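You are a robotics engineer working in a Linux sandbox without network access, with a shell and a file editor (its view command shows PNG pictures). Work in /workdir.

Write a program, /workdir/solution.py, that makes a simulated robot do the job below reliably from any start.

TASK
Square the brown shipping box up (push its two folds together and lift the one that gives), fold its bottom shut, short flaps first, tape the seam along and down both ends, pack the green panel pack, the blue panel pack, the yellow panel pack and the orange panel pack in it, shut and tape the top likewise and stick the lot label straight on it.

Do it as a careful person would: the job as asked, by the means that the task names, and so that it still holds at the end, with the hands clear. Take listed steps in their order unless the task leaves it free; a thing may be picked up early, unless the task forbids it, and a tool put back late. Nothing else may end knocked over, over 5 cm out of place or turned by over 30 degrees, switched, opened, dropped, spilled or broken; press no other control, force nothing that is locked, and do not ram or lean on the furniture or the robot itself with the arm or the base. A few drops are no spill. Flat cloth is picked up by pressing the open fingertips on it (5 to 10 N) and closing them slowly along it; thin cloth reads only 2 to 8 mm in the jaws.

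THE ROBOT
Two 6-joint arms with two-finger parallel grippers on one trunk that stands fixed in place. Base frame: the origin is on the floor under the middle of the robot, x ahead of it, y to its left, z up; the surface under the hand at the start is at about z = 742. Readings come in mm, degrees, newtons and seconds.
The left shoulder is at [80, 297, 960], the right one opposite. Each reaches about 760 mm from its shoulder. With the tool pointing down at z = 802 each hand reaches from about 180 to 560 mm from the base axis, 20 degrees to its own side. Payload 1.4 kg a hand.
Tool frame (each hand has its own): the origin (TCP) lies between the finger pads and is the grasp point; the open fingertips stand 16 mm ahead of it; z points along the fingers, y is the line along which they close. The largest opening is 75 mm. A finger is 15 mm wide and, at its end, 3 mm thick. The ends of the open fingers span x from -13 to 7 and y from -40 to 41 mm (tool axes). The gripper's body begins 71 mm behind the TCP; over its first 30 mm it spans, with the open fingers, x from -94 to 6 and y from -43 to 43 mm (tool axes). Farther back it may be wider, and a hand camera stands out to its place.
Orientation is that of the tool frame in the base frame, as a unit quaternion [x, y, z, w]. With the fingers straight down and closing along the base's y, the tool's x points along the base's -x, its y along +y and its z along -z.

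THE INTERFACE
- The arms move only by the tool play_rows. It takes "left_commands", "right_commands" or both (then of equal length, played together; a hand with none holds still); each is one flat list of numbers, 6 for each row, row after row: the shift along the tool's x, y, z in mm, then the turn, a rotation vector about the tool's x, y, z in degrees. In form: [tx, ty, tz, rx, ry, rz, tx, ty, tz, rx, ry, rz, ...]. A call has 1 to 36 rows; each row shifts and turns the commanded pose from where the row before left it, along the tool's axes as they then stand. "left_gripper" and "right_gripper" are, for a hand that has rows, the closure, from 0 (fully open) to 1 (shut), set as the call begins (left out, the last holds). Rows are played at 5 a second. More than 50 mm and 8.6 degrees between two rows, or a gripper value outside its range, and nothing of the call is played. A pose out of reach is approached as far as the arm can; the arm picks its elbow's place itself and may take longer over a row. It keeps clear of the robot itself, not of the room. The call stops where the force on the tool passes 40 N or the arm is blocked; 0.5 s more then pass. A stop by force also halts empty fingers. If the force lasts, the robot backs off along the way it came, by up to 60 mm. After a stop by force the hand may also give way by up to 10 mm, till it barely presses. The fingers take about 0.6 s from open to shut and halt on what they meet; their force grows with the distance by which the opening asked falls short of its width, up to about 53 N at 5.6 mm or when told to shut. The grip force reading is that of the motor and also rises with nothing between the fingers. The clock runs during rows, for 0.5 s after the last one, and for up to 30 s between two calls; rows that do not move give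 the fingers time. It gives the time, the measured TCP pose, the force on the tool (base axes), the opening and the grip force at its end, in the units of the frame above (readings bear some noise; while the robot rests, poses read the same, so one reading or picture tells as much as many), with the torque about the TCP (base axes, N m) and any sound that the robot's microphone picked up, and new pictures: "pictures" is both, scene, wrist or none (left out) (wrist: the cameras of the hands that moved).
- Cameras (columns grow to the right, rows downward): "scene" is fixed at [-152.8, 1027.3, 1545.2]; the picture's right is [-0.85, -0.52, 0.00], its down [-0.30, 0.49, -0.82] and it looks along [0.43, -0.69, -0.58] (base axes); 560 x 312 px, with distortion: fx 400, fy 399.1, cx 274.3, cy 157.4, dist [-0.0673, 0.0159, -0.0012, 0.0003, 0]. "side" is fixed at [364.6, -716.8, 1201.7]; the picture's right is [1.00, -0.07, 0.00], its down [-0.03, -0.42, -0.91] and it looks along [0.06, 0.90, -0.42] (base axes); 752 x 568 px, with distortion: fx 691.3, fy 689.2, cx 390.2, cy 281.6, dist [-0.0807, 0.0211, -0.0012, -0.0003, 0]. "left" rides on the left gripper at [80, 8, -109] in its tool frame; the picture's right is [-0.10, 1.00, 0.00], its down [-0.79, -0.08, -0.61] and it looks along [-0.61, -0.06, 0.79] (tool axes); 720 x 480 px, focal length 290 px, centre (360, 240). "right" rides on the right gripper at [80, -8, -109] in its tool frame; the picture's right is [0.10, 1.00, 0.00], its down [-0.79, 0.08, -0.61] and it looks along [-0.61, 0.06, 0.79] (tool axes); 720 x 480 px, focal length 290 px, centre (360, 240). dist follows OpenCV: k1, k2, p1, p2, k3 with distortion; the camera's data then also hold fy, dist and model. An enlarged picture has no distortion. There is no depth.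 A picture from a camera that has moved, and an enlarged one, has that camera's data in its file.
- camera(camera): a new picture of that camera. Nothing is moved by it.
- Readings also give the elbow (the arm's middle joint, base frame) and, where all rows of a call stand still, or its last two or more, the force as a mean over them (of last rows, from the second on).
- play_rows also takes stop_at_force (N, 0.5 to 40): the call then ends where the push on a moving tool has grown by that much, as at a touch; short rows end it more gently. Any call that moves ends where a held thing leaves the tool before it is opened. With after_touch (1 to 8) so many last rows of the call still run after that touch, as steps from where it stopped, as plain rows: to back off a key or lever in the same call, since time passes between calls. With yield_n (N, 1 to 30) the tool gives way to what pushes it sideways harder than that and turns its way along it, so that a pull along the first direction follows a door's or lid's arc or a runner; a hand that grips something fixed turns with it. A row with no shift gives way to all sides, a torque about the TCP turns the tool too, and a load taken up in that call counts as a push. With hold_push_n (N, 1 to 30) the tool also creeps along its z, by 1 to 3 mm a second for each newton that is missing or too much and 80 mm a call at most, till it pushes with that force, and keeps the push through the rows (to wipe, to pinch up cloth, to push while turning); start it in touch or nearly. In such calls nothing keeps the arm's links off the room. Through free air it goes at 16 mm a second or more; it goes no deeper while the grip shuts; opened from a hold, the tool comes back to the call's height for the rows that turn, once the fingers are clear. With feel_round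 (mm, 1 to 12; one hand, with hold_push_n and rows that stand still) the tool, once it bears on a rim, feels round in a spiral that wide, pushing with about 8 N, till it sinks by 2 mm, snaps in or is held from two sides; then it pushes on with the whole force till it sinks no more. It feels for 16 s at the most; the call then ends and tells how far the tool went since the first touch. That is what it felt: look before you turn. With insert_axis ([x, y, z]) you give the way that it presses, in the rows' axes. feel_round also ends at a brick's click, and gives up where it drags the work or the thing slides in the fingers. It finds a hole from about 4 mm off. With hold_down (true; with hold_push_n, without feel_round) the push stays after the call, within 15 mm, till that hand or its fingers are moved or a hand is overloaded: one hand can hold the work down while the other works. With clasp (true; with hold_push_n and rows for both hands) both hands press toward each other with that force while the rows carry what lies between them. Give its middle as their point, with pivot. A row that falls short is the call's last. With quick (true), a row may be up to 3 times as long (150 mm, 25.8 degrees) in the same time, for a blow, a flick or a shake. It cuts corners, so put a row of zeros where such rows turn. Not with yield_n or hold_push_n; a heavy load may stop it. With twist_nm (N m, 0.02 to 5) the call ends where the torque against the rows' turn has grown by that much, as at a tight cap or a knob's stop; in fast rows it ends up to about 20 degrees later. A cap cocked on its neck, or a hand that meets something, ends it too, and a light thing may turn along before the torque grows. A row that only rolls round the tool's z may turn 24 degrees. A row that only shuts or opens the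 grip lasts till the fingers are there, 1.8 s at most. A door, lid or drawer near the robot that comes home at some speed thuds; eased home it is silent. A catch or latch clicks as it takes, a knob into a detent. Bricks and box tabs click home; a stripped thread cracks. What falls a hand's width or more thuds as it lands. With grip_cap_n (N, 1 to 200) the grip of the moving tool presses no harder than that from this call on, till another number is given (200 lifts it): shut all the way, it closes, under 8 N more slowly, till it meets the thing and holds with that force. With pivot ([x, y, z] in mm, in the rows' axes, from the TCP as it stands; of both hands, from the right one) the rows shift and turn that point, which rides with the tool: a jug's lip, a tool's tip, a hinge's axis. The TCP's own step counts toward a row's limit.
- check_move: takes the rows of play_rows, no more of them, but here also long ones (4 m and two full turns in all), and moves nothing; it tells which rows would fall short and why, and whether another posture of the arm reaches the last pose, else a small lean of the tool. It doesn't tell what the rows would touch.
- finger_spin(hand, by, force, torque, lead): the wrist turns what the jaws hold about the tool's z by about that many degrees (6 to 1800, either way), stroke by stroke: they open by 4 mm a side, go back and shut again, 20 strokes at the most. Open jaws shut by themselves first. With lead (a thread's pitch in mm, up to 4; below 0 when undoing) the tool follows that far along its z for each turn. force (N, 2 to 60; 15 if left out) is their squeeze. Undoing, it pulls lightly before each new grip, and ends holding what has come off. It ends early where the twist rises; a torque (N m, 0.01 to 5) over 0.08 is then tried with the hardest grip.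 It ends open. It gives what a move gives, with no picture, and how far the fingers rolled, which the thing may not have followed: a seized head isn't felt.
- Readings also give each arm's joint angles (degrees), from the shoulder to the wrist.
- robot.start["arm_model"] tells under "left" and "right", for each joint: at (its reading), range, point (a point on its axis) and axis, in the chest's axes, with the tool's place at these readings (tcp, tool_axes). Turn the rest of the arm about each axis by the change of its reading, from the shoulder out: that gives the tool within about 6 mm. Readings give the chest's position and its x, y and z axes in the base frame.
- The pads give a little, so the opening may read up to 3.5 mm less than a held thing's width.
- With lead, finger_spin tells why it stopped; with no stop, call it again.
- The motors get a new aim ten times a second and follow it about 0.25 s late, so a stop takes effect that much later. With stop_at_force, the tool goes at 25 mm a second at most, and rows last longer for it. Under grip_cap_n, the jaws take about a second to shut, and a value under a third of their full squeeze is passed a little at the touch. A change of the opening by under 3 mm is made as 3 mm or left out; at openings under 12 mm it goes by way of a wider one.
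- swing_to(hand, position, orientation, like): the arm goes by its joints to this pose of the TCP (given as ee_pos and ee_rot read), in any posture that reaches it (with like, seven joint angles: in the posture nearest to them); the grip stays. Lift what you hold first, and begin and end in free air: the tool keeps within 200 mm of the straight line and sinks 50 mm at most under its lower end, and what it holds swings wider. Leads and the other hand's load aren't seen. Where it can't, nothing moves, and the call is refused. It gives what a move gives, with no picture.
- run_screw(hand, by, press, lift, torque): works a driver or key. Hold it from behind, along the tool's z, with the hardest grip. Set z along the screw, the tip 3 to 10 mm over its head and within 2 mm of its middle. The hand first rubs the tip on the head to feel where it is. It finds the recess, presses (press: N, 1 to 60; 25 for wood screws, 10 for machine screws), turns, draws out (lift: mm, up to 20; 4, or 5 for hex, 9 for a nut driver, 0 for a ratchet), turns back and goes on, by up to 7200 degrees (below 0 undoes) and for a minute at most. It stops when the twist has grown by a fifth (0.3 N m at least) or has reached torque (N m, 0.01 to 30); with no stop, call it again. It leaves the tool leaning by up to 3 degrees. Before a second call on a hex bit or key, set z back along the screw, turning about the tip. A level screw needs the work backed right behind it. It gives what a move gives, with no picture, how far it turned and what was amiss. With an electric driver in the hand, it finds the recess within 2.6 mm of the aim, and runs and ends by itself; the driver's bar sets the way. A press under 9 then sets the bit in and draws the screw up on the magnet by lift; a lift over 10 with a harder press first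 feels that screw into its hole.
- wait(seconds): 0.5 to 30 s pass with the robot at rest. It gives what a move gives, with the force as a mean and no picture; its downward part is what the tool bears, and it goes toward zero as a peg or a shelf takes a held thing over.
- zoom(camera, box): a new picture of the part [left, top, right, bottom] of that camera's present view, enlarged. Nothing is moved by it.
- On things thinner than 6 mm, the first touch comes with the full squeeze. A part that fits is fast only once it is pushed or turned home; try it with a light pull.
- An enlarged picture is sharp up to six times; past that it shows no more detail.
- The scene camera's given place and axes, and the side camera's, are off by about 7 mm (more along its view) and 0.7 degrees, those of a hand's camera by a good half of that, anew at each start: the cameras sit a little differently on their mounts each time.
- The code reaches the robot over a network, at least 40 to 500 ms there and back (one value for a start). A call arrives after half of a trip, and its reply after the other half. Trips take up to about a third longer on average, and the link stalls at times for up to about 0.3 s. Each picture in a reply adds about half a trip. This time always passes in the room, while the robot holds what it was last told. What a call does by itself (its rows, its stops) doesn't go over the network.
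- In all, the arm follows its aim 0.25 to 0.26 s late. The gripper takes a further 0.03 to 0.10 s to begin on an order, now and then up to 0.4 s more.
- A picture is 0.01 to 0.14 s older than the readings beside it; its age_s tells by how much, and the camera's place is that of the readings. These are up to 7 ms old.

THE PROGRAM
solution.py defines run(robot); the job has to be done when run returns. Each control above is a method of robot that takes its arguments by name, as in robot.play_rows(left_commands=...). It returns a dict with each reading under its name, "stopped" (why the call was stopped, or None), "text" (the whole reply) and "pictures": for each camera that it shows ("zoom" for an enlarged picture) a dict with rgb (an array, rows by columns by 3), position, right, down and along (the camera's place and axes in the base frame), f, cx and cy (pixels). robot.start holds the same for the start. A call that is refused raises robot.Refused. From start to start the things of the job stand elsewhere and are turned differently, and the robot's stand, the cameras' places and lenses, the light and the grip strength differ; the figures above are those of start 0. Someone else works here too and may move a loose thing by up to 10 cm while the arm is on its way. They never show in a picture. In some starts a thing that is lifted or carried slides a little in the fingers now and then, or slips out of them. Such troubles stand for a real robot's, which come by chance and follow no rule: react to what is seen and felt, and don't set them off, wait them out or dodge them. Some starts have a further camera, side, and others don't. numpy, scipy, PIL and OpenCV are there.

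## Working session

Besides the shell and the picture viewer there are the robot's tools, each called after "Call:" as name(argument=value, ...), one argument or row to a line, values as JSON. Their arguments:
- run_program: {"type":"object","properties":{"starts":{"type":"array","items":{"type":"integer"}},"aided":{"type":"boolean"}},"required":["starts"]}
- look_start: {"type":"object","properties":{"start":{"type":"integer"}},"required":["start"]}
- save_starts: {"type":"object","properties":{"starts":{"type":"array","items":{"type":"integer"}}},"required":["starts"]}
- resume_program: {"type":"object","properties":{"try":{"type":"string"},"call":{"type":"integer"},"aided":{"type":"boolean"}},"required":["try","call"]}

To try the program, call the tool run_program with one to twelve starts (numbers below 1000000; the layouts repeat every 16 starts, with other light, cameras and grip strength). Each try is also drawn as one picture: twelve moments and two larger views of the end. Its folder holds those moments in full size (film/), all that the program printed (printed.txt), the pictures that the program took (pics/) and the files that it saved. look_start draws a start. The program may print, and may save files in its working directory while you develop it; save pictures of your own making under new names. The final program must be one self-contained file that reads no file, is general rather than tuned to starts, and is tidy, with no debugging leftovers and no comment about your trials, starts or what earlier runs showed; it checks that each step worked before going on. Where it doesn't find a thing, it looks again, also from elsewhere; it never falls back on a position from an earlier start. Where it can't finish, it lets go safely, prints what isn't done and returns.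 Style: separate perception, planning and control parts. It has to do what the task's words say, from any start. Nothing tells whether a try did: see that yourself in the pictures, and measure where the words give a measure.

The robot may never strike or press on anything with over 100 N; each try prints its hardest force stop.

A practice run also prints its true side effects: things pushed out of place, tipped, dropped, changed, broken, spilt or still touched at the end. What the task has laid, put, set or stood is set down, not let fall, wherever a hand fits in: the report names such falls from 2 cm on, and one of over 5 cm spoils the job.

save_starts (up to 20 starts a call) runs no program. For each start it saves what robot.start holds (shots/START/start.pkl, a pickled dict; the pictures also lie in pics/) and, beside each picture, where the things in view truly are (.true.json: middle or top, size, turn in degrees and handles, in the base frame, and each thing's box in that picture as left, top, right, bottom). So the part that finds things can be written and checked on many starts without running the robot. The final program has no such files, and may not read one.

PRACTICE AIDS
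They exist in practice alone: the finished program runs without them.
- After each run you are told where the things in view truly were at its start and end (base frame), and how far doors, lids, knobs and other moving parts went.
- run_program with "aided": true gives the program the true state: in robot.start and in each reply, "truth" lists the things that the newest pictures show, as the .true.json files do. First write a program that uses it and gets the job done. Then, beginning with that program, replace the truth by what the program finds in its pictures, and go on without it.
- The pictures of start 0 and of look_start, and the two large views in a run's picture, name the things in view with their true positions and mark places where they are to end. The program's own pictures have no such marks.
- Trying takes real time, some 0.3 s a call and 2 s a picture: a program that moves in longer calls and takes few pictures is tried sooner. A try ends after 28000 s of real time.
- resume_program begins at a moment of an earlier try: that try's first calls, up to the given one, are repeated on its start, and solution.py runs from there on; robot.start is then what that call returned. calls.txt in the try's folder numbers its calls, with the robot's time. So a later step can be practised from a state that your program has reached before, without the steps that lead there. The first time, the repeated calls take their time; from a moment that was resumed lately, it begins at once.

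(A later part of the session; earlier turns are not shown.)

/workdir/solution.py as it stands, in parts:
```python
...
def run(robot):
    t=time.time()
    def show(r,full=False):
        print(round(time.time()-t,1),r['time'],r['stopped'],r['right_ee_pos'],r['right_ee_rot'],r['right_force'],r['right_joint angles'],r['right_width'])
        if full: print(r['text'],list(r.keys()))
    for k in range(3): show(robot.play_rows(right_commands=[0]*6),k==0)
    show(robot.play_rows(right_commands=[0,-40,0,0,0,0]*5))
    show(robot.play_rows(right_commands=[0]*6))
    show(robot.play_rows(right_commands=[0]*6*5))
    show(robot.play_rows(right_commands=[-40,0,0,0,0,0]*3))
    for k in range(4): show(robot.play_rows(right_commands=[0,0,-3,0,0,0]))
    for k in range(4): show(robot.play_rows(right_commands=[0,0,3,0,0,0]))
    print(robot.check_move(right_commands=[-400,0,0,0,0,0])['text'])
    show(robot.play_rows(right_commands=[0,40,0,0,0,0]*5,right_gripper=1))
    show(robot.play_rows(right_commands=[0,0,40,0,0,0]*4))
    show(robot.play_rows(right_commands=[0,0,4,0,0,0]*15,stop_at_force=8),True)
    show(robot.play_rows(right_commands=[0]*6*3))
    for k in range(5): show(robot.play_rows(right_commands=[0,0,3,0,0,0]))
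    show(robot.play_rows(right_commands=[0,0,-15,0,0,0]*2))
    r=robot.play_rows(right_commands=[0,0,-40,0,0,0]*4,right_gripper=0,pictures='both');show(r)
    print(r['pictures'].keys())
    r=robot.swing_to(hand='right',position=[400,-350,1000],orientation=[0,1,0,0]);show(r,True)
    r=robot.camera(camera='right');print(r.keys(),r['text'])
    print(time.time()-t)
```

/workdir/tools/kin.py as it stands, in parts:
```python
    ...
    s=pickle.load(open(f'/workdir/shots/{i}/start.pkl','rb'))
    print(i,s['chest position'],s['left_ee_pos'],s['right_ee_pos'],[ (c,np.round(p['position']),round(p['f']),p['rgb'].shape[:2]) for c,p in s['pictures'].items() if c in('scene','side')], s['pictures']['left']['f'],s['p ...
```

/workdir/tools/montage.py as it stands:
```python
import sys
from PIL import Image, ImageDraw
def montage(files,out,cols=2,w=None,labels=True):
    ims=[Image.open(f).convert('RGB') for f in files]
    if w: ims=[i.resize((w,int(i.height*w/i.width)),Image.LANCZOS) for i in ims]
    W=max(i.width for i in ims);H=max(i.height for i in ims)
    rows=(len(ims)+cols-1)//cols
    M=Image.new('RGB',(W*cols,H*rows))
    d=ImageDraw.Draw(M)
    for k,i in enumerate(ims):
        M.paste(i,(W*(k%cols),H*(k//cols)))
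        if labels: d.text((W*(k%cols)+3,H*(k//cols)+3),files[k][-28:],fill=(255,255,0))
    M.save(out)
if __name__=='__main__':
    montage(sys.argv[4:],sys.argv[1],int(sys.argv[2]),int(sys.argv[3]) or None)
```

```bash
cd /workdir; mkdir -p dev; cat > dev/lib0.py <<'EOF'
import numpy as np, pickle, time, re
from scipy.spatial.transform import Rotation as Rot
np.set_printoptions(precision=1,suppress=True,linewidth=200)
V=lambda *a: np.array(a,float)
EX,EY,EZ=np.eye(3)
def unit(v):
    v=np.asarray(v,float); return v/np.linalg.norm(v)
def rot(axis,deg): return Rot.from_rotvec(unit(axis)*np.radians(deg)).as_matrix()
def orient(z,x):
    z=unit(z); x=np.asarray(x,float); x=unit(x-z*(x@z)); return np.column_stack([x,np.cross(z,x),z])
DOWN=orient(-EZ,-EX)
def rvec(R): return np.degrees(Rot.from_matrix(R).as_rotvec())
def rmat(v): return Rot.from_rotvec(np.radians(v)).as_matrix()
LIM=np.array([[-148,173],[-88,118],[2,175],[-88,88],[2,178],[-118,118]],float)
def chain(hand):
    s=1 if hand=='left' else -1
    P=np.array([[60,300*s,919.1],[80,300*s,960],[80,300*s,1224],[20,300*s,1469],[-19.5,300*s,1543.1],[20,264.8*s,1543.1]])
    A=np.array([[0,0,-s],[0,1,0],[0,1,0],[0,1,0],[-s,0,0],[0,1,0]],float)
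    return P,A,V(64,133.8*s,1543.1),np.array([[1,0,0],[0,0,s],[0,-s,0]],float).T
def fk(hand,q,full=False):
    P,A,p,R=chain(hand); T=np.eye(3); t=np.zeros(3); pts=[];axs=[]
    for j in range(6):
        pts.append(T@P[j]+t); axs.append(T@A[j])
        Rj=rot(A[j],q[j]); t=T@(P[j]-Rj@P[j])+t; T=T@Rj
    return (T@p+t,T@R,np.array(pts),np.array(axs)) if full else (T@p+t,T@R)
def ik(hand,p,R):
    s=1 if hand=='left' else -1
    W=p-44*R[:,0]-166.25*R[:,2]-V(60,300*s,960)
    az=np.arctan2(W[1],W[0]); Rz=rot(EZ,-np.degrees(az)); z=Rz@R[:,2]; x=Rz@R[:,0]
    q5=np.degrees(np.arccos(np.clip(-s*z[1],-1,1)))
    ph=np.arctan2(z[0],z[2])%(2*np.pi)
    if ph>1.6*np.pi: ph-=2*np.pi
    r=np.hypot(W[0],W[1])-20-74.1*np.sin(ph); h=W[2]-74.1*np.cos(ph)
    l1,l2=264.,np.hypot(60,245); d=np.hypot(r,h)
    c=(d*d-l1*l1-l2*l2)/(2*l1*l2); over=max(0,d-l1-l2)
    e=np.arccos(np.clip(c,-1,1))
    q2=np.arctan2(r,h)-np.arctan2(l2*np.sin(e),l1+l2*np.cos(e)); q3=e+np.arctan2(60,245)
    q=np.array([-s*np.degrees(az),np.degrees(q2),np.degrees(q3),np.degrees(ph-q2-q3),q5,0])
    x0=V(np.cos(ph),0,-np.sin(ph)); 
    q[5]=-s*np.degrees(np.arctan2(np.cross(x0,x)@z,x0@x))
    m=min((q-LIM[:,0]).min(),(LIM[:,1]-q).min(),(l1+l2-d)/2)
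    return q,m
class Bot:
    def __init__(s,robot,cmd=None):
        s.r=robot; s.last=robot.start; s.n=0; s.log=[]; s.truth={}
        s.cmd={h:s.meas(h) for h in('left','right')}
        if cmd: s.cmd=cmd
        s.note(robot.start,'start')
    def note(s,r,what):
        if 'left_ee_pos' in r: s.last=r
        for t in r.get('truth') or []: s.truth[t['name'].replace('brown shipping ','')]=t
        e={k:v for k,v in r.items() if k not in('text',)}
        e['what']=what; e['cmd']=dict(s.cmd); e['read']={k:v for k,v in s.last.items() if k not in('pictures','text','truth')}
        s.log.append(e)
    def save(s): pickle.dump(s.log,open('log.pkl','wb'))
    def meas(s,h): return np.array(s.last[h+'_ee_pos']),Rot.from_quat(s.last[h+'_ee_rot']).as_matrix()
    def q(s,h): return np.array(s.last[h+'_joint angles'])[[0,1,3,4,5,6]]
    def call(s,name,**kw):
        r=getattr(s.r,name)(**kw); s.n+=1; return r
    def swing(s,h,p,R):
        q,m=ik(h,p,R)
        if m<0: print('swing unreachable',h,p,q)
        r=s.call('swing_to',hand=h,position=[float(a) for a in p],orientation=[float(a) for a in Rot.from_matrix(R).as_quat()],like=[float(a) for a in np.insert(q,2,0)])
        s.cmd[h]=(np.array(p,float),R); s.note(r,'swing'); return r
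    def play(s,left=None,right=None,lg=None,rg=None,**kw):
        """left,right: equal-length lists of poses"""
        paths={h:p for h,p in(('left',left),('right',right)) if p is not None}
        n=max(len(p) for p in paths.values())
        for h in paths:
            paths[h]=list(paths[h])+[paths[h][-1]]*(n-len(paths[h]))
            ms=[ik(h,*w) for w in paths[h]]; k=int(np.argmin([m for q,m in ms]))
            if ms[k][1]<0: print('  UNREACH',h,k,n,paths[h][k][0],ms[k][0])
        pics=kw.pop('pictures',None)
        for a in range(0,n,36):
            args=dict(kw)
            if pics and a+36>=n: args['pictures']=pics
            for h,g in(('left',lg),('right',rg)):
                if h not in paths: continue
                p,R=s.cmd[h]; rows=[]
                for p2,R2 in paths[h][a:a+36]:
                    rows+=list(R.T@(p2-p))+list(rvec(R.T@R2)); p,R=p2,R2
                args[h+'_commands']=[float(x) for x in rows]
                if g is not None: args[h+'_gripper']=g
            r=s.call('play_rows',**args)
            if r['stopped']:
                print('  STOP',s.n,r['stopped']); s.last=r
                for h in paths:
                    pts=[s.cmd[h]]+paths[h][a:a+36]; pm=s.meas(h)[0]
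                    m=re.search(r'row (\d+)',r['stopped']); k=int(m.group(1)) if m else len(pts)-1
                    best=None
                    for i in range(max(1,k-3),min(k,len(pts)-1)+1):
                        for f in np.linspace(0,1,21):
                            w=mix(pts[i-1],pts[i],f); d=np.linalg.norm(w[0]-pm)
                            if best is None or d<=best[0]: best=(d,w)
                    s.cmd[h]=best[1]
                s.note(r,'play'); return r
            for h in paths: s.cmd[h]=paths[h][a:a+36][-1]
            s.note(r,'play')
        return r
    def go(s,left=None,right=None,step=30,turn=7,**kw):
        """left,right: list of waypoints (p,R), same count; interpolated together"""
        ws={h:([w] if isinstance(w,tuple) else w) for h,w in(('left',left),('right',right)) if w is not None}
        cur=dict(s.cmd); out={h:[] for h in ws}
        for i in range(max(len(w) for w in ws.values())):
            nxt={h:w[min(i,len(w)-1)] for h,w in ws.items()}
            nxt={h:(np.array(w[0],float),cur[h][1] if w[1] is None else w[1]) for h,w in nxt.items()}
            n=max(1,*[int(np.ceil(max(np.linalg.norm(nxt[h][0]-cur[h][0])/step,np.linalg.norm(rvec(cur[h][1].T@nxt[h][1]))/turn))) for h in ws])
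            for h in ws: out[h]+=[mix(cur[h],nxt[h],(k+1)/n) for k in range(n)]; cur[h]=nxt[h]
        return s.play(out.get('left'),out.get('right'),**kw)
    def mv(s,h,w,g=None,**kw):
        return s.go(**{h:w,h[0]+'g':g},**kw)
    def by(s,h,d,**kw): return s.mv(h,(s.cmd[h][0]+np.array(d,float),None),**kw)
    def grip(s,h,g,n=3,**kw): return s.play(**{h:[s.cmd[h]]*n,h[0]+'g':g},**kw)
    def cam(s,c):
        r=s.call('camera',camera=c); s.note(r,'cam'); return r['pictures'][c]
    def zoom(s,c,box):
        r=s.call('zoom',camera=c,box=[int(b) for b in box]); s.note(r,'zoom '+c); return r['pictures']['zoom']
    def zoom_at(s,c,p,half):
        cam=s.r.start['pictures'][c] if c in s.r.start.get('pictures',{}) else s.cam(c)
        u,v,z=project(cam,p); w=cam['f']*half/z; H,W=cam['rgb'].shape[:2]; h=w*H/W
        return s.zoom(c,[max(0,u-w),max(0,v-h),min(W,u+w),min(H,v+h)])
    def show(s,tag='',hands=('left','right')):
        o=f'[{s.n}] t={s.last["time"]} {tag}'
        for h in hands:
            p,R=s.meas(h); o+=f' | {h[0]} {p} lag{s.cmd[h][0]-p} F{np.array(s.last[h+"_force"])} w{s.last[h+"_width"]}'
        print(o)
    def angles(s):
        print('    ',{k.replace('box ','').replace(' flap','').replace('bottom','B').replace('top','T'):round(t['now']) for k,t in s.truth.items() if 'now' in t}, [s.truth['box'][k] for k in('centre','yaw','tilt')])
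def project(cam,p):
    d=np.asarray(p,float)-cam['position']; z=d@cam['along']
    return cam['cx']+cam['f']*(d@cam['right'])/z,cam['cy']+cam['f']*(d@cam['down'])/z,z
def mix(a,b,f): return a[0]+(b[0]-a[0])*f, a[1]@rmat(rvec(a[1].T@b[1])*f)
def tip(p,R,off=(0,0,16)): return (np.asarray(p,float)-R@np.array(off,float),R)
EOF
cat > build.sh <<'EOF'
#!/bin/bash
cat "$@" > /workdir/solution.py
EOF
chmod +x build.sh
cat > /tmp/t.py <<'EOF'
exec(open('/workdir/dev/lib0.py').read())
s=pickle.load(open('/workdir/shots/0/start.pkl','rb'))
for h in('left','right'):
    q=np.array(s[h+'_joint angles'])[[0,1,3,4,5,6]]
    p,R=fk(h,q); print(p,s[h+'_ee_pos'],ik(h,p,R),q)
    for k in range(3):
        q=np.random.uniform(LIM[:,0],LIM[:,1])*[.5,.5,1,1,1,1]; print(q,ik(h,*fk(h,q)))
for z in (760,800,850,900,950,1000,1050):
    print(z,[x for x in range(150,750,25) if ik('right',V(x,-300,z),DOWN)[1]>0][::1][0::100], [x for x in range(150,750,25) if ik('right',V(x,-300,z),DOWN)[1]>0][-1:])
EOF
python3 /tmp/t.py
cat > dev/e1.py <<'EOF'
def run(robot):
    b=Bot(robot)
    g=V(452,-332,769)
    b.swing('right',V(400,-340,990),DOWN); b.cam('right')
    b.mv('right',(V(470,-340,900),DOWN),pictures='wrist')
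    b.mv('right',(V(560,-340,870),DOWN),pictures='wrist')
    b.zoom('right',[240,0,540,200])
    R=rot(EZ,90)@DOWN
    b.mv('right',(V(540,-350,870),R),pictures='wrist')
    b.zoom('right',[240,0,540,200])
    R=rot(EZ,-90)@DOWN
    b.mv('right',[(V(540,-350,900),DOWN),(V(540,-300,870),R)],pictures='wrist')
    b.zoom('right',[200,0,500,200])
    print(b.truth['red tape gun'])
    b.save()
EOF
./build.sh dev/lib0.py dev/e1.py
```

```text
[299.3 255.7 995.5] [299.3, 255.6, 996.0] (array([ 9.1,  4.2, 96.9, 80. , 90.4,  9.2]), np.float64(7.988577078449268)) [ 9.1  4.2 96.9 80.  90.4  9.2]
[-51.1  56.8 104.3  -3.3   3.7  44.1] (array([-51.1,  56.8, 104.3,  -3.2,   3.7,  44. ]), np.float64(1.6589082673219866))
[-48.2  51.1  63.8 -31.   17.6  67.5] (array([-48.2,  51.1,  63.8, -31. ,  17.6,  67.5]), np.float64(15.624107843368439))
[-48.4 -28.8  89.3  44.  158.9 -63.6] (array([-48.4, -28.8,  89.3,  44. , 158.9, -63.6]), np.float64(19.120862990816107))
[271.8 -19.7 954.5] [271.5, -19.9, 954.3] (array([47.5, 23.8, 81.5, 74.5, 89.7, 47.4]), np.float64(13.488788402913684)) [47.5 23.8 81.5 74.5 89.7 47.4]
[-34.8  -6.7 117.   56.4 120.4 -32.2] (array([-34.8,  -6.7, 117. ,  56.4, 120.4, -32.2]), np.float64(31.608171522009116))
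[ 24.5   0.7 118.6  -8.4  74.3  43. ] (array([ 24.5,   0.7, 118.6,  -8.4,  74.3,  43. ]), np.float64(56.37477007287316))
[ 12.4 -20.2  31.3  60.1 148.3 -41.8] (array([-167.8,   -5.2,   39. , -105.2,   31.9,  138.3]), np.float64(-20.30047317422691))
760 [150] [550]
800 [150] [525]
850 [150] [525]
900 [150] [500]
950 [150] [475]
1000 [175] [400]
1050 [] []
```

Call:
run_program(
  starts=[0],
  aided=true,
)

```text
start 0: the program ran to its end; ended at 15 s after 9 calls; force stops 0; side effects: none; picture: runs/004_start0/film.png
truly, at the start (base frame, mm): brown shipping box middle [430.0, 105.0, 744.0], turned -94.0 degrees; green panel pack middle [298.0, 418.0, 760.0], turned -43.0 degrees; brown shipping box inside top [385.0, 108.0, 820.0], turned -94.0 degrees; blue panel pack middle [335.0, 299.0, 760.0], turned 27.0 degrees; yellow panel pack middle [322.0, -218.0, 761.0], turned -16.0 degrees; orange panel pack middle [494.0, -202.0, 760.0], turned 10.0 degrees; lot label middle [397.0, 425.0, 815.0], turned -84.0 degrees; brown shipping box back bottom flap middle [330.0, -38.0, 753.0], turned to 0.0 degrees (shut 90.0, open 0.0); brown shipping box right bottom flap middle [331.0, -73.0, 746.0], turned to -0.0 degrees (shut 90.0, open 0.0); brown shipping box back wall middle [418.0, -45.0, 753.0], turned to 178.0 degrees (shut 90.0, open 0.0); brown shipping box right wall middle [415.0, -80.0, 746.0], turned to 2.0 degrees (shut 90.0, open 0.0); brown shipping box front bottom flap middle [341.0, 112.0, 744.0], turned to 0.0 degrees (shut 90.0, open 0.0); brown shipping box left bottom flap middle [348.0, 147.0, 750.0], turned to 0.0 degrees (shut 90.0, open 0.0); brown shipping box left wall middle [433.0, 140.0, 750.0], turned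 to 2.0 degrees (shut 90.0, open 0.0); brown shipping box back top flap middle [507.0, -52.0, 753.0], turned to 0.0 degrees (shut 90.0, open 0.0); label feeder middle [434.0, 429.0, 777.0], turned -84.0 degrees
truly, at the end (base frame, mm): brown shipping box middle [430.0, 105.0, 744.0], turned -94.0 degrees; green panel pack middle [298.0, 418.0, 760.0], turned -43.0 degrees; brown shipping box inside top [385.0, 108.0, 820.0], turned -94.0 degrees; blue panel pack middle [335.0, 299.0, 760.0], turned 27.0 degrees; yellow panel pack middle [322.0, -218.0, 761.0], turned -16.0 degrees; orange panel pack middle [494.0, -202.0, 760.0], turned 10.0 degrees; lot label middle [397.0, 425.0, 815.0], turned -84.0 degrees; red tape gun middle [452.0, -332.0, 769.0], turned 6.0 degrees; brown shipping box right wall middle [415.0, -80.0, 746.0], turned to 2.0 degrees (shut 90.0, open 0.0); brown shipping box left bottom flap middle [348.0, 147.0, 750.0], turned to 0.0 degrees (shut 90.0, open 0.0); brown shipping box back top flap middle [507.0, -52.0, 753.0], turned to 0.0 degrees (shut 90.0, open 0.0); brown shipping box front bottom flap middle [341.0, 112.0, 744.0], turned to 0.0 degrees (shut 90.0, open 0.0); brown shipping box back wall middle [418.0, -45.0, 753.0], turned to 178.0 degrees (shut 90.0, open 0.0); brown shipping box left wall middle [433.0, 140.0, 750.0], turned to 2.0 degrees (shut 90.0, open 0.0); brown shipping box right bottom flap middle [331.0, -73.0, 746.0], turned to -0.0 degrees (shut 90.0, open 0.0); label feeder middle [434.0, 429.0, 777.0], turned -84.0 degrees
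truly, parts that move: brown shipping box back bottom flap turns from 90 (shut) to 0 (open) degrees: 0 at the start, 0 to 0 on the way, 0 at the end; brown shipping box right bottom flap turns from 90 (shut) to 0 (open) degrees: -0 at the start, -0 to -0 on the way, -0 at the end; brown shipping box back wall turns from 90 (shut) to 0 (open) degrees: 178 at the start, 178 to 178 on the way, 178 at the end; brown shipping box right wall turns from 90 (shut) to 0 (open) degrees: 2 at the start, 2 to 2 on the way, 2 at the end; brown shipping box front bottom flap turns from 90 (shut) to 0 (open) degrees: 0 at the start, 0 to 0 on the way, 0 at the end; brown shipping box left bottom flap turns from 90 (shut) to 0 (open) degrees: 0 at the start, 0 to 0 on the way, 0 at the end; brown shipping box left wall turns from 90 (shut) to 0 (open) degrees: 2 at the start, 2 to 2 on the way, 2 at the end; brown shipping box back top flap turns from 90 (shut) to 0 (open) degrees: 0 at the start, 0 to 0 on the way, 0 at the end
  UNREACH right 3 4 [ 560. -340.  870.] [-4.2 74.  13.8 92.2 90.  -4.2]
  UNREACH right 0 13 [ 558.5 -340.8  870. ] [ -3.7  74.   13.8  92.3  90.  -10.7]
  UNREACH right 12 26 [ 540. -350.  900.] [-5.5 70.4 13.8 95.8 90.  -5.5]
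{'name': 'red tape gun', 'centre': [452.0, -332.0, 769.0], 'size': [307.0, 125.0, 58.0], 'yaw': 6.0, 'tilt': 0, 'foot_top_z': [740.0, 798.0], 'handles': [[361.0, -359.0, 769.0]]}
```

```bash
cd /workdir; ls runs/004_start0/pics/*.png; python3 tools/montage.py view/m.png 3 600 $(ls runs/004_start0/pics/*.png | tail -n +5)
```

```text
runs/004_start0/pics/000_left.png
runs/004_start0/pics/000_right.png
runs/004_start0/pics/000_scene.png
runs/004_start0/pics/000_side.png
runs/004_start0/pics/002_right.png
runs/004_start0/pics/003_right.png
runs/004_start0/pics/004_right.png
runs/004_start0/pics/005_zoom.png
runs/004_start0/pics/006_right.png
runs/004_start0/pics/008_zoom.png
runs/004_start0/pics/009_right.png
runs/004_start0/pics/011_zoom.png
```

View /workdir/view/m.png

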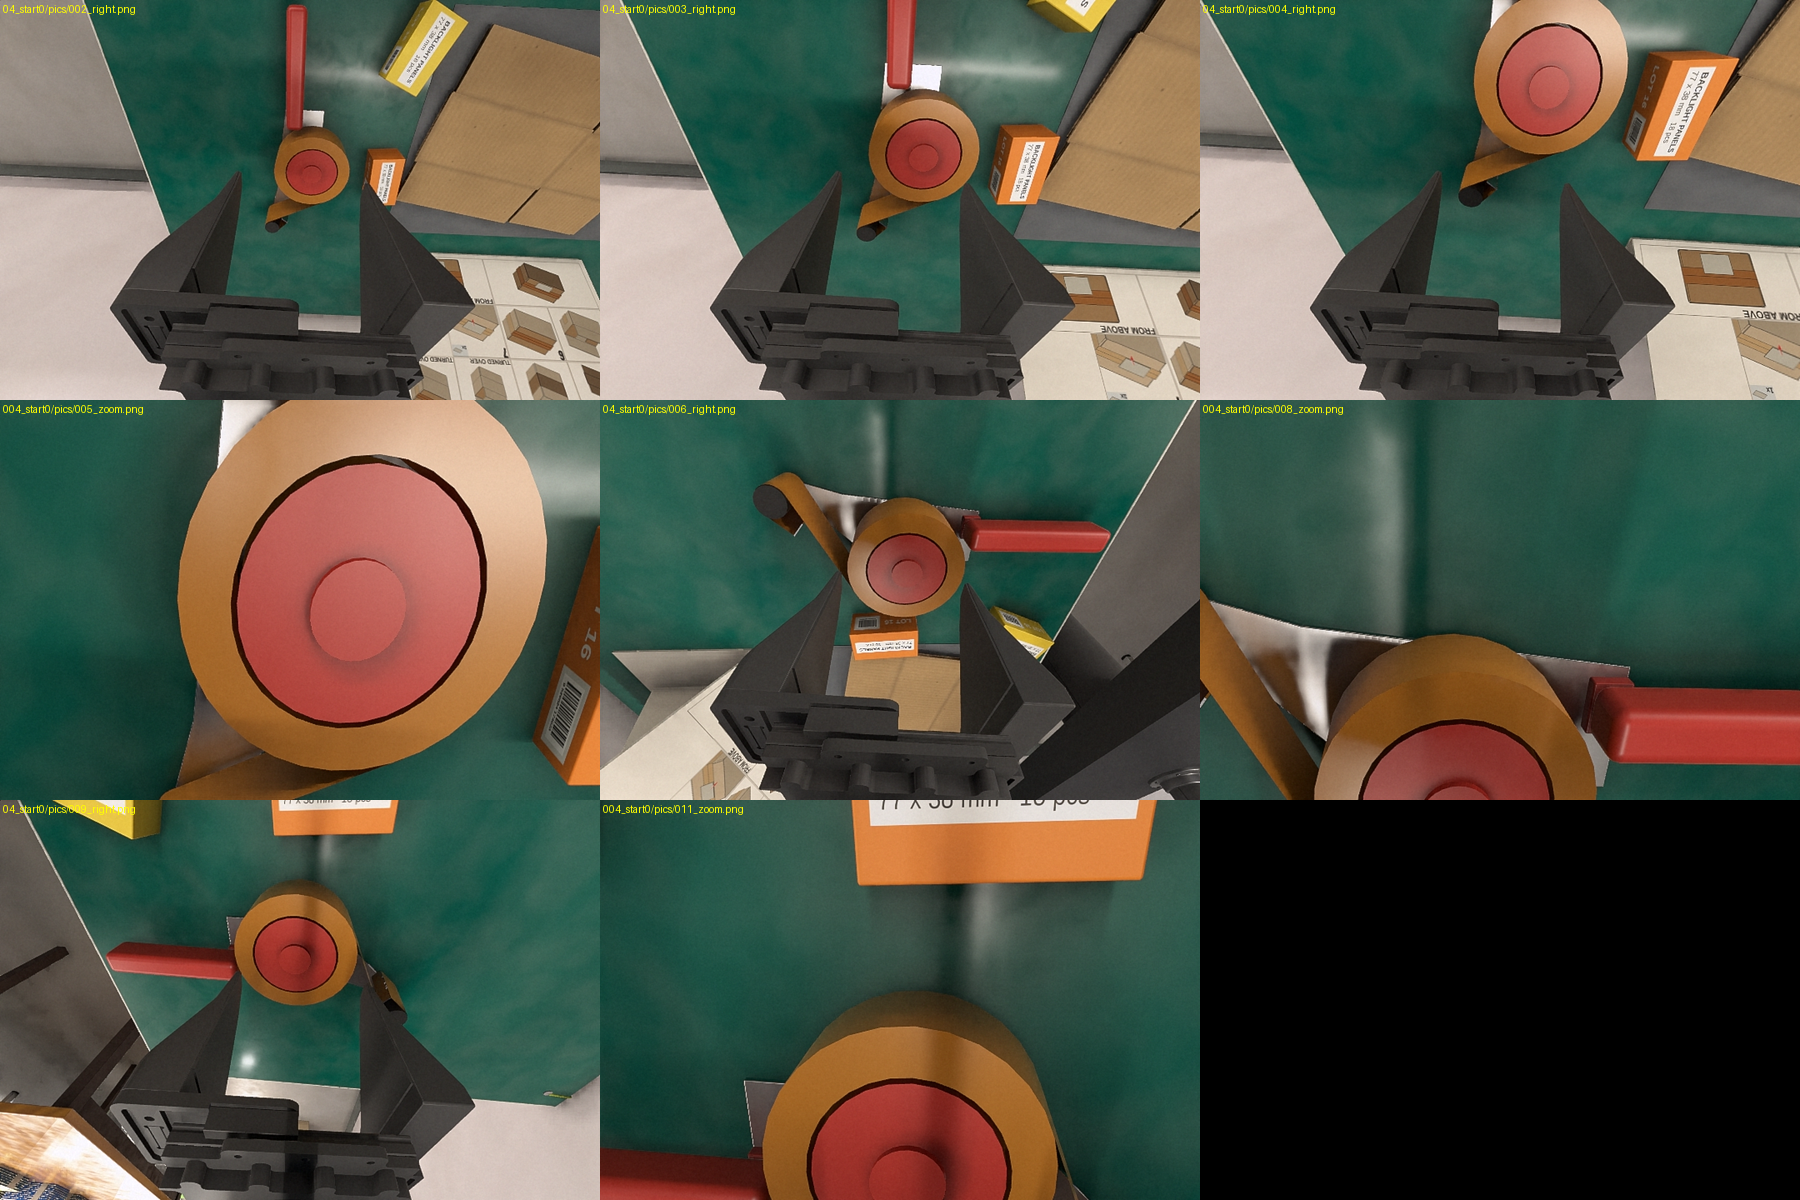

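```bash
cd /workdir; cat > dev/e2.py <<'EOF'
def boxframe(b):
    t=b.truth['box']; a=np.radians(t['yaw']); O=V(t['centre'][0],t['centre'][1],742)
    return O,V(np.cos(a),np.sin(a),0),V(-np.sin(a),np.cos(a),0)
def run(robot):
    b=Bot(robot)
    O,u,v=boxframe(b)
    b.swing('right',V(500,-380,880),rot(EZ,90)@DOWN)
    b.mv('right',(V(560,-290,850),rot(EZ,90)@DOWN),pictures='wrist')
    b.zoom_at('right',V(590,-345,790),40) if 0 else None
    c=b.log[-1]['pictures']['right']; uu,vv,z=project(c,V(590,-345,790)); b.zoom('right',[uu-105,max(0,vv-70),uu+105,max(0,vv-70)+140])
    b.mv('right',(V(480,-330,880),rot(EZ,-90)@DOWN))
    b.mv('right',(V(560,-350,860),rot(EZ,-100)@DOWN),pictures='wrist')
    c=b.log[-1]['pictures']['right']; uu,vv,z=project(c,V(590,-345,780)); b.zoom('right',[uu-105,max(0,vv-70),uu+105,max(0,vv-70)+140])
    b.mv('right',(V(480,-330,880),DOWN))
    Rr=orient(-EZ*np.cos(np.radians(25))-u*np.sin(np.radians(25)),-v)
    Rl=orient(-EZ*np.cos(np.radians(40))+u*np.sin(np.radians(40)),-v)
    b.swing('left',*tip(O-u*125+EZ*100,Rl))
    b.swing('right',*tip(O+u*275+EZ*100,Rr))
    b.go(tip(O-u*125+EZ*25,Rl),tip(O+u*275+EZ*25,Rr),lg=1,rg=1); b.show('above')
    b.mv('left',tip(O-u*125-EZ*15,Rl),step=5,stop_at_force=4); b.show()
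    b.mv('right',tip(O+u*275-EZ*15,Rr),step=5,stop_at_force=4); b.show()
    zl=b.cmd['left'][0][2]+16*Rl[2,2]-742; zr=b.cmd['right'][0][2]+16*Rr[2,2]-742; print(zl,zr)
    b.zoom_at('side',O+u*260,80)
    b.go(tip(O-u*110+EZ*(zl-5),Rl),tip(O+u*245+EZ*(zr+1),Rr),step=4,pictures='both'); b.show('pinch'); b.angles()
    b.zoom_at('side',O+u*260,80)
    H=O+u*110+EZ*3
    def arc(a,r=135): return tip(H+r*(u*np.cos(np.radians(a))+EZ*np.sin(np.radians(a))),Rr)
    a0=0
    for a in (10,25,45,70,90):
        b.play(right=[arc(x) for x in np.arange(a0+2.5,a+.1,2.5)],pictures='scene'); b.cam('side'); b.show(a); b.angles(); a0=a
    b.by('right',u*60,step=6); b.cam('side'); b.show('release'); b.angles()
    b.call('wait',seconds=5); b.cam('side'); b.angles()
    b.save()
EOF
./build.sh dev/lib0.py dev/e2.py
```

```text
(no output)
```

Call:
run_program(
  starts=[0],
  aided=true,
)

```text
start 0: the program ran to its end; ended at 46 s after 29 calls; force stops 0; side effects: lot carton right is still touched; lot carton back is still touched; lot carton left is still touched; picture: runs/005_start0/film.png
truly, at the start (base frame, mm): brown shipping box middle [430.0, 105.0, 744.0], turned -94.0 degrees; green panel pack middle [298.0, 418.0, 760.0], turned -43.0 degrees; brown shipping box inside top [385.0, 108.0, 820.0], turned -94.0 degrees; blue panel pack middle [335.0, 299.0, 760.0], turned 27.0 degrees; yellow panel pack middle [322.0, -218.0, 761.0], turned -16.0 degrees; orange panel pack middle [494.0, -202.0, 760.0], turned 10.0 degrees; lot label middle [397.0, 425.0, 815.0], turned -84.0 degrees; brown shipping box back bottom flap middle [330.0, -38.0, 753.0], turned to 0.0 degrees (shut 90.0, open 0.0); brown shipping box right bottom flap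 middle [331.0, -73.0, 746.0], turned to -0.0 degrees (shut 90.0, open 0.0); brown shipping box back wall middle [418.0, -45.0, 753.0], turned to 178.0 degrees (shut 90.0, open 0.0); brown shipping box right wall middle [415.0, -80.0, 746.0], turned to 2.0 degrees (shut 90.0, open 0.0); brown shipping box front bottom flap middle [341.0, 112.0, 744.0], turned to 0.0 degrees (shut 90.0, open 0.0); brown shipping box left bottom flap middle [348.0, 147.0, 750.0], turned to 0.0 degrees (shut 90.0, open 0.0); brown shipping box left wall middle [433.0, 140.0, 750.0], turned to 2.0 degrees (shut 90.0, open 0.0); brown shipping box back top flap middle [507.0, -52.0, 753.0], turned to 0.0 degrees (shut 90.0, open 0.0); label feeder middle [434.0, 429.0, 777.0], turned -84.0 degrees
truly, at the end (base frame, mm): brown shipping box middle [431.0, 114.0, 744.0], turned -94.0 degrees; green panel pack middle [298.0, 418.0, 760.0], turned -43.0 degrees; brown shipping box inside top [386.0, 117.0, 821.0], turned -94.0 degrees; blue panel pack middle [335.0, 299.0, 760.0], turned 27.0 degrees; yellow panel pack middle [322.0, -218.0, 761.0], turned -16.0 degrees; orange panel pack middle [494.0, -202.0, 760.0], turned 10.0 degrees; lot label middle [397.0, 425.0, 815.0], turned -84.0 degrees; brown shipping box left wall middle [436.0, 188.0, 812.0], turned to 60.2 degrees (shut 90.0, open 0.0); brown shipping box right wall middle [420.0, -35.0, 810.0], turned to 60.2 degrees (shut 90.0, open 0.0); brown shipping box left bottom flap middle [351.0, 194.0, 812.0], turned to 0.0 degrees (shut 90.0, open 0.0); brown shipping box left top flap middle [521.0, 182.0, 812.0], turned to 0.0 degrees (shut 90.0, open 0.0); brown shipping box back wall middle [425.0, 39.0, 878.0], turned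 to 119.8 degrees (shut 90.0, open 0.0); brown shipping box right top flap middle [504.0, -41.0, 810.0], turned to -0.0 degrees (shut 90.0, open 0.0); brown shipping box right bottom flap middle [335.0, -29.0, 810.0], turned to -0.0 degrees (shut 90.0, open 0.0); brown shipping box back top flap middle [514.0, 33.0, 878.0], turned to 0.0 degrees (shut 90.0, open 0.0); brown shipping box back bottom flap middle [337.0, 46.0, 878.0], turned to 0.0 degrees (shut 90.0, open 0.0)
truly, parts that move: brown shipping box back bottom flap turns from 90 (shut) to 0 (open) degrees: 0 at the start, 0 to 0 on the way, 0 at the end; brown shipping box right bottom flap turns from 90 (shut) to 0 (open) degrees: -0 at the start, -0 to -0 on the way, -0 at the end; brown shipping box back wall turns from 90 (shut) to 0 (open) degrees: 178 at the start, 99.3 to 178 on the way, 119.8 at the end; brown shipping box right wall turns from 90 (shut) to 0 (open) degrees: 2 at the start, 2 to 80.7 on the way, 60.2 at the end; brown shipping box front bottom flap turns from 90 (shut) to 0 (open) degrees: 0 at the start, 0 to 0 on the way, -0 at the end; brown shipping box left bottom flap turns from 90 (shut) to 0 (open) degrees: 0 at the start, 0 to 0 on the way, 0 at the end; brown shipping box left wall turns from 90 (shut) to 0 (open) degrees: 2 at the start, 2 to 80.7 on the way, 60.2 at the end; brown shipping box back top flap turns from 90 (shut) to 0 (open) degrees: 0 at the start, 0 to 0 on the way, 0 at the end
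3 -2.   0.6] w0.0
     {'back B': 0, 'right B': 0, 'back wall': 178, 'right wall': 2, 'front B': 0, 'left B': 0, 'left wall': 2, 'back T': 0, 'left T': 0, 'front T': 0} [[430.0, 115.0, 744.0], -94.0, 0]
[17] t=27.0 10 | l [439.9 234.4 762.6] lag[-1.5 -9.4 -3.6] F[-0.2  3.   2.2] w0.0 | r [ 410.5 -148.4  776.5] lag[2.1 4.3 6.4] F[-0.3 -0.5 -0.1] w0.0
     {'back B': 0, 'right B': 0, 'back wall': 178, 'right wall': 2, 'front B': 0, 'left B': 0, 'left wall': 2, 'back T': 0, 'left T': 0, 'front T': 0, 'right T': 0} [[430.0, 115.0, 746.0], -94.0, 1]
[19] t=29.2 25 | l [439.9 234.4 762.5] lag[-1.5 -9.4 -3.5] F[0.5 2.3 3. ] w0.0 | r [ 410.9 -144.8  807.6] lag[ 2.4 11.3  9. ] F[-1.3 -3.4 -1.4] w0.0
     {'back B': 0, 'right B': 0, 'back wall': 178, 'right wall': 2, 'front B': 0, 'left B': 0, 'left wall': 2, 'back T': 0, 'left T': 0, 'front T': 0, 'right T': 0} [[430.0, 115.0, 755.0], -94.0, 6]
[21] t=31.7 45 | l [439.9 234.5 762.5] lag[-1.5 -9.5 -3.5] F[1.  4.1 3.1] w0.0 | r [ 411.5 -135.2  841.4] lag[ 3.7 28.5 13.6] F[-1.  -5.3  1.6] w0.0
     {'back B': 0, 'right B': 0, 'back wall': 178, 'right wall': 2, 'front B': 0, 'left B': 0, 'left wall': 2, 'back T': 0, 'left T': 0, 'front T': 0, 'right T': 0} [[430.0, 117.0, 765.0], -94.0, 11]
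[23] t=34.8 70 | l [440.  234.5 762.4] lag[-1.6 -9.5 -3.4] F[0.7 3.6 3.7] w0.0 | r [415.6 -86.5 882.2] lag[ 3.  29.   4.2] F[-3.4 -6.7  2. ] w0.0
     {'back B': 0, 'right B': 0, 'back wall': 128, 'right wall': 52, 'front B': 0, 'left B': 0, 'left wall': 52, 'back T': 0, 'left T': 0, 'front T': 0, 'right T': 0} [[430.0, 114.0, 744.0], -94.0, 0]
[25] t=37.3 90 | l [440.  234.4 762.5] lag[-1.6 -9.4 -3.5] F[1.1 2.5 3.1] w0.0 | r [420.8 -22.7 912.8] lag[  1.1  11.2 -18.3] F[-0.9 -3.1  5.6] w0.0
     {'back B': 0, 'right B': 0, 'back wall': 99, 'right wall': 81, 'front B': 0, 'left B': 0, 'left wall': 81, 'back T': 0, 'left T': 0, 'front T': 0, 'right T': 0} [[431.0, 113.0, 745.0], -94.0, 1]
[27] t=40.3 release | l [440.  234.4 762.5] lag[-1.6 -9.4 -3.5] F[-0.3  5.8  5.1] w0.0 | r [417.2 -73.3 895.1] lag[ 0.5  2.  -0.6] F[ 1.3 -0.9  1.1] w0.0
     {'back B': 0, 'right B': 0, 'back wall': 120, 'right wall': 60, 'front B': 0, 'left B': 0, 'left wall': 60, 'back T': 0, 'left T': 0, 'front T': 0, 'right T': 0} [[431.0, 114.0, 744.0], -94.0, 0]
     {'back B': 0, 'right B': 0, 'back wall': 120, 'right wall': 60, 'front B': 0, 'left B': 0, 'left wall': 60, 'back T': 0, 'left T': 0, 'front T': 0, 'right T': 0} [[431.0, 114.0, 744.0], -94.0, 0]
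```

```bash
cd /workdir; head -12 runs/005_start0/printed.txt | cut -c1-220; cat > tools/last.sh <<'EOF'
#!/bin/bash
# last.sh pattern cols width [first] [count] : montage of the newest run's pictures
d=${RUN:-$(ls -d /workdir/runs/*/ | tail -1)}
python3 /workdir/tools/montage.py /workdir/view/m.png $2 $3 $(ls $d/pics/*.png | grep -v '/000_' | grep -E "$1" | tail -n +${4:-1} | head -${5:-24})
EOF
chmod +x tools/last.sh; tools/last.sh 'zoom|side' 4 480
```

```text
[10] t=18.6 above | l [440.  240.8 780.9] lag[-0.6 -0.8 -1.6] F[-0.6 -0.5  1. ] w0.0 | r [ 412.6 -177.   783.8] lag[-2.3  0.9 -2.3] F[1.3 0.9 0.3] w0.0
  STOP 11 stopped in row 6 (left hand): the force on the tool changed by as much as was asked; the commanded pose now lies on the row's line, as far along as the tool got
[11] t=20.4  | l [439.  240.5 763.9] lag[ 0.4 -0.5  0.1] F[-0.3 -0.2  0.2] w0.0 | r [ 412.5 -176.4  784. ] lag[-2.2  0.3 -2.5] F[0.3 0.6 0.5] w0.0
  STOP 12 stopped in row 6 (right hand): the force on the tool changed by as much as was asked; the commanded pose now lies on the row's line, as far along as the tool got
[12] t=22.5  | l [439.  240.4 763.9] lag[ 0.4 -0.4  0.1] F[0.5 0.1 0.2] w0.0 | r [ 412.6 -175.9  769.7] lag[-2.3 -0.2  0.1] F[ 0.8 -0.9  0.1] w0.0
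9.75 13.25
[14] t=25.0 pinch | l [439.9 234.3 762.4] lag[-1.5 -9.3 -3.4] F[0.4 2.9 2.8] w0.0 | r [ 412.6 -149.2  770. ] lag[-0.2  3.1  0.8] F[-2.3 -2.   0.6] w0.0
     {'back B': 0, 'right B': 0, 'back wall': 178, 'right wall': 2, 'front B': 0, 'left B': 0, 'left wall': 2, 'back T': 0, 'left T': 0, 'front T': 0} [[430.0, 115.0, 744.0], -94.0, 0]
[17] t=27.0 10 | l [439.9 234.4 762.6] lag[-1.5 -9.4 -3.6] F[-0.2  3.   2.2] w0.0 | r [ 410.5 -148.4  776.5] lag[2.1 4.3 6.4] F[-0.3 -0.5 -0.1] w0.0
     {'back B': 0, 'right B': 0, 'back wall': 178, 'right wall': 2, 'front B': 0, 'left B': 0, 'left wall': 2, 'back T': 0, 'left T': 0, 'front T': 0, 'right T': 0} [[430.0, 115.0, 746.0], -94.0, 1]
[19] t=29.2 25 | l [439.9 234.4 762.5] lag[-1.5 -9.4 -3.5] F[0.5 2.3 3. ] w0.0 | r [ 410.9 -144.8  807.6] lag[ 2.4 11.3  9. ] F[-1.3 -3.4 -1.4] w0.0
     {'back B': 0, 'right B': 0, 'back wall': 178, 'right wall': 2, 'front B': 0, 'left B': 0, 'left wall': 2, 'back T': 0, 'left T': 0, 'front T': 0, 'right T': 0} [[430.0, 115.0, 755.0], -94.0, 6]
```

View /workdir/view/m.png

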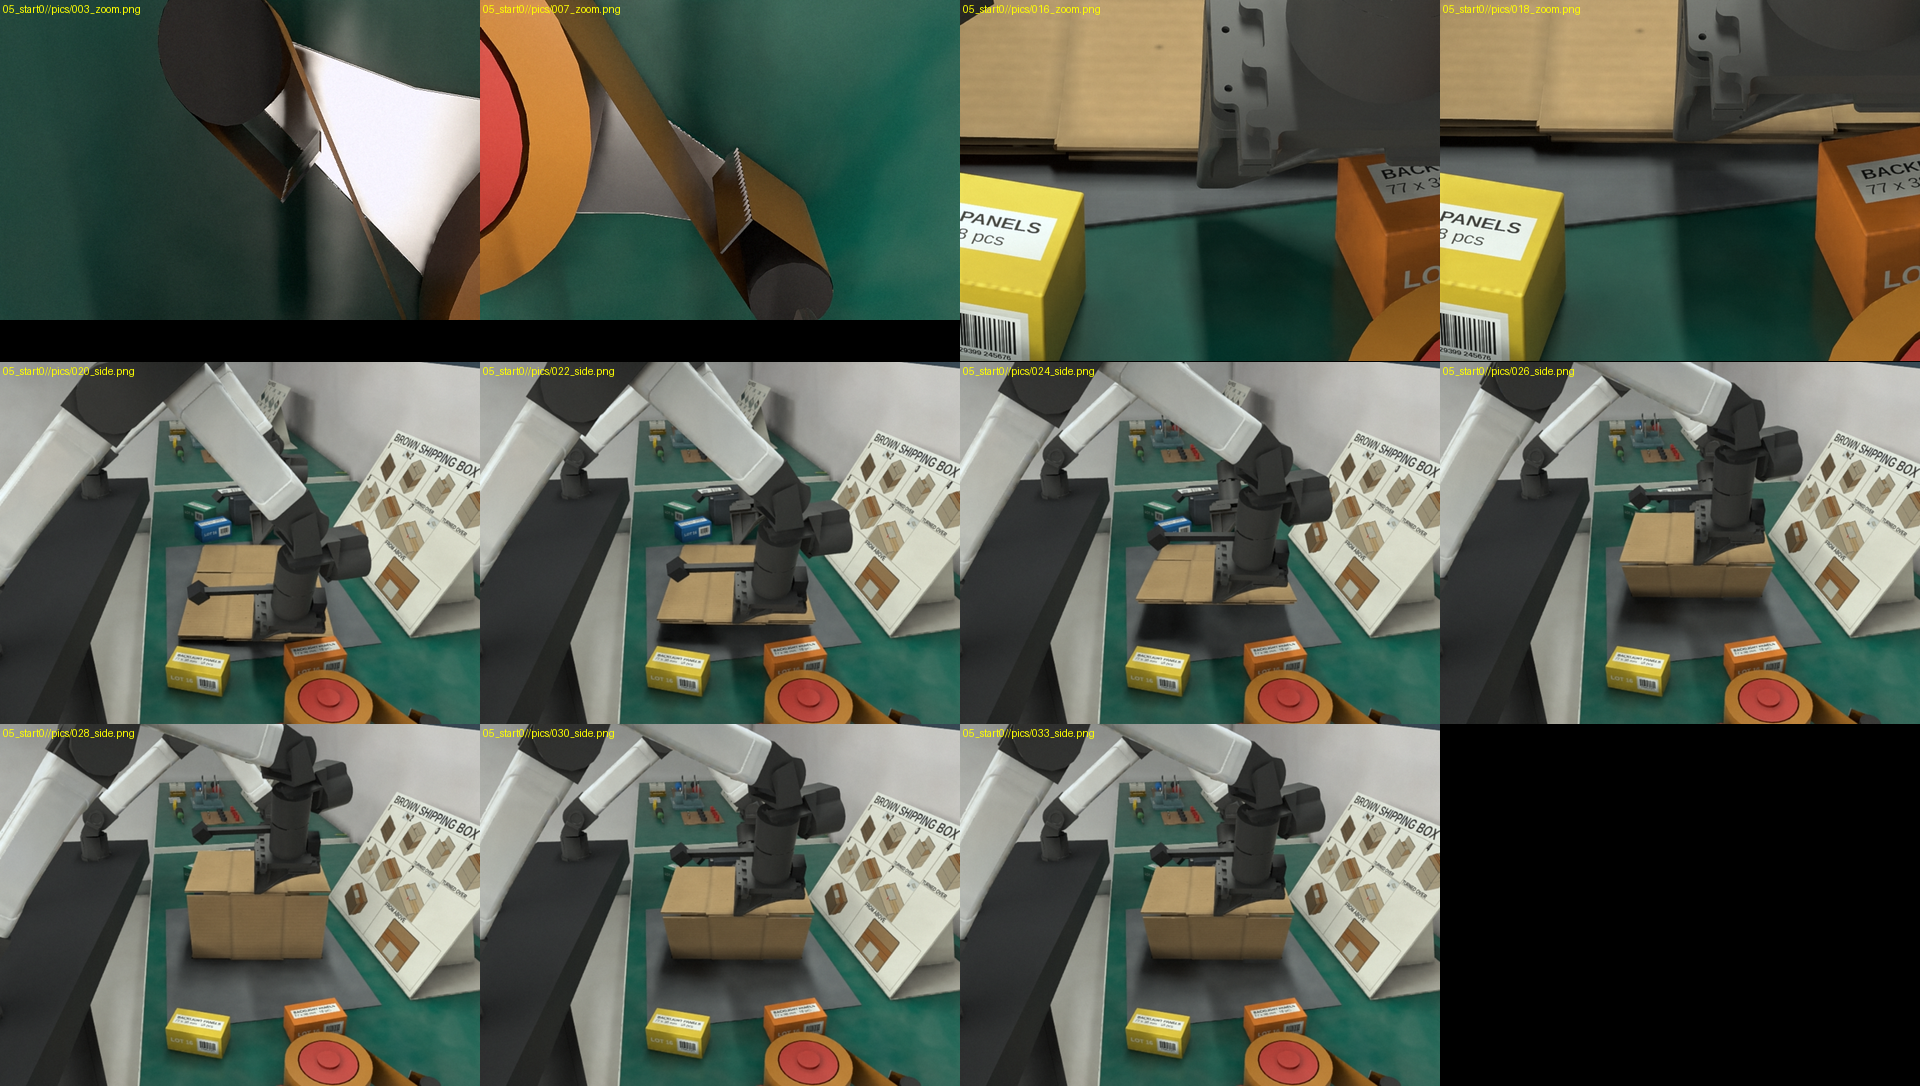

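```bash
cd /workdir; ls -la runs/005_start0/ | head -20; tail -3 runs/005_start0/calls.txt; df -h /workdir | tail -1; cat runs/005_start0/pics/020_side.json; ls runs/005_start0/film
```

```text
total 25712
drwxr-xr-x 4 agent agent     4096 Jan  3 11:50 .
drwxr-xr-x 6 agent agent     4096 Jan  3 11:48 ..
-rw-r--r-- 1 agent agent      518 Jan  1  1970 calls.txt
drwxr-xr-x 2 agent agent     4096 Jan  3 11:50 film
-rw-r--r-- 1 agent agent  1383215 Jan  1  1970 film.png
-rw-r--r-- 1 agent agent 24905004 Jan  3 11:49 log.pkl
drwxr-xr-x 2 agent agent     4096 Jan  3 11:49 pics
-rw-r--r-- 1 agent agent     3434 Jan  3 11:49 printed.txt
-rw-r--r-- 1 agent agent     9602 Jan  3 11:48 solution.py
27 40.4 s camera
28 46.2 s wait
29 46.3 s camera
/dev/vda        252G  1.5G   80G   2% /
{"position": [364.6, -716.8, 1201.7], "right": [0.9978, -0.067, 0.0], "down": [-0.0284, -0.4232, -0.9056], "along": [0.0607, 0.9035, -0.4242], "f": 691.3, "cx": 390.2, "cy": 281.6, "fy": 689.2, "dist": [-0.0807, 0.0211, -0.0012, -0.0003, 0], "model": "radial", "age_s": 0.099}00_0s.png
01_9s.png
02_15s.png
03_20s.png
04_25s.png
05_27s.png
06_29s.png
07_32s.png
08_35s.png
09_37s.png
10_46s.png
11_46s.png
```

```bash
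cd /workdir; cat > build.py <<'EOF'
#!/usr/bin/env python3
# build.py [RUNNO:CALL] files...   -> solution.py, with the commanded poses of that moment embedded
import sys,glob,pickle,numpy as np,os
a=sys.argv[1:]; head='RESUME=None\n'
if ':' in a[0]:
    run,call=a.pop(0).split(':'); d=glob.glob(f'/workdir/runs/{int(run):03d}_*')[0]
    log=pickle.load(open(d+'/log.pkl','rb')); call=int(call)
    n0=log[0].get('n',0); truth=dict(log[0].get('alltruth',{})); e=None
    for k,x in enumerate(log):
        n=x.get('n',k)
        if 'n' not in x and k==len(log)-1: n=k+1
        if n>call: break
        e=x
        for t in x.get('truth') or []: truth[t['name'].replace('brown shipping ','')]=t
    head='import pickle\nRESUME=pickle.loads(%r)\n'%pickle.dumps(dict(n=call,cmd=e['cmd'],truth=truth,last=e['read'],mem=e.get('mem',{})))
    print('resume',os.path.basename(d),call,e['what'])
open('/workdir/solution.py','w').write(head+''.join(open(f).read() for f in a))
EOF
chmod +x build.py; rm build.sh
python3 - <<'EOF'
s=open('/workdir/dev/lib0.py').read()
s=s.replace("""        s.cmd={h:s.meas(h) for h in('left','right')}
        if cmd: s.cmd=cmd
        s.note(robot.start,'start')
""","""        s.mem={}; s.cams={}
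        if RESUME: s.cmd=RESUME['cmd']; s.n=RESUME['n']; s.truth=RESUME['truth']; s.last=RESUME['last']; s.mem=RESUME['mem']
        else: s.cmd={h:s.meas(h) for h in('left','right')}
        s.note(robot.start,'start'); s.log[0]['alltruth']=dict(s.truth)
""")
s=s.replace("e['what']=what;","s.cams.update(r.get('pictures') or {}); e['n']=s.n; e['mem']=dict(s.mem); e['what']=what;")
s=s.replace("cam=s.r.start['pictures'][c] if c in s.r.start.get('pictures',{}) else s.cam(c)","cam=s.cams[c] if c in s.cams else s.cam(c)")
s=s.replace("print('  STOP',s.n,r['stopped'])","print('  STOP',s.n,r['stopped'][:100])")
s+='''def boxframe(b):
    t=b.truth['box']; a=np.radians(t['yaw']); O=V(t['centre'][0],t['centre'][1],742)
    return O,V(np.cos(a),np.sin(a),0),V(-np.sin(a),np.cos(a),0)
def cs(a): return np.cos(np.radians(a)),np.sin(np.radians(a))
def run(robot):
    b=Bot(robot)
    try: main(b)
    finally: b.save()
'''
open('/workdir/dev/lib0.py','w').write(s)
EOF
cat > dev/e3.py <<'EOF'
def main(b):
    O,u,v=boxframe(b)
    Rr=b.cmd['right'][1]
    H=O+u*110+EZ*3
    def arc(a,r=125): return tip(H+r*(u*cs(a)[0]+EZ*cs(a)[1]),Rr)
    def look(t): b.cam('side'); b.show(t); b.angles()
    b.by('right',u*130,step=8); look('release')
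    b.mv('right',tip(H+u*150+EZ*70,Rr)); look('free')
    R=orient(-EZ*cs(52)[0]+u*cs(52)[1],-v)
    b.mv('left',tip(O-u*108+EZ*8,R)); look('tilt')
    Rr=orient(-EZ*cs(40)[0]-u*cs(40)[1],-v)
    for top in (95,110,125):
        b.go(right=[arc(a) for a in np.arange(50,top+1,5)],step=12); look(top)
        b.go(right=[arc(a) for a in np.arange(top,44,-5)],step=12); look('back')
    b.call('wait',seconds=10); look('wait')
EOF
./build.py 5:25 dev/lib0.py dev/e3.py
```

```text
resume 005_start0 25 cam
```

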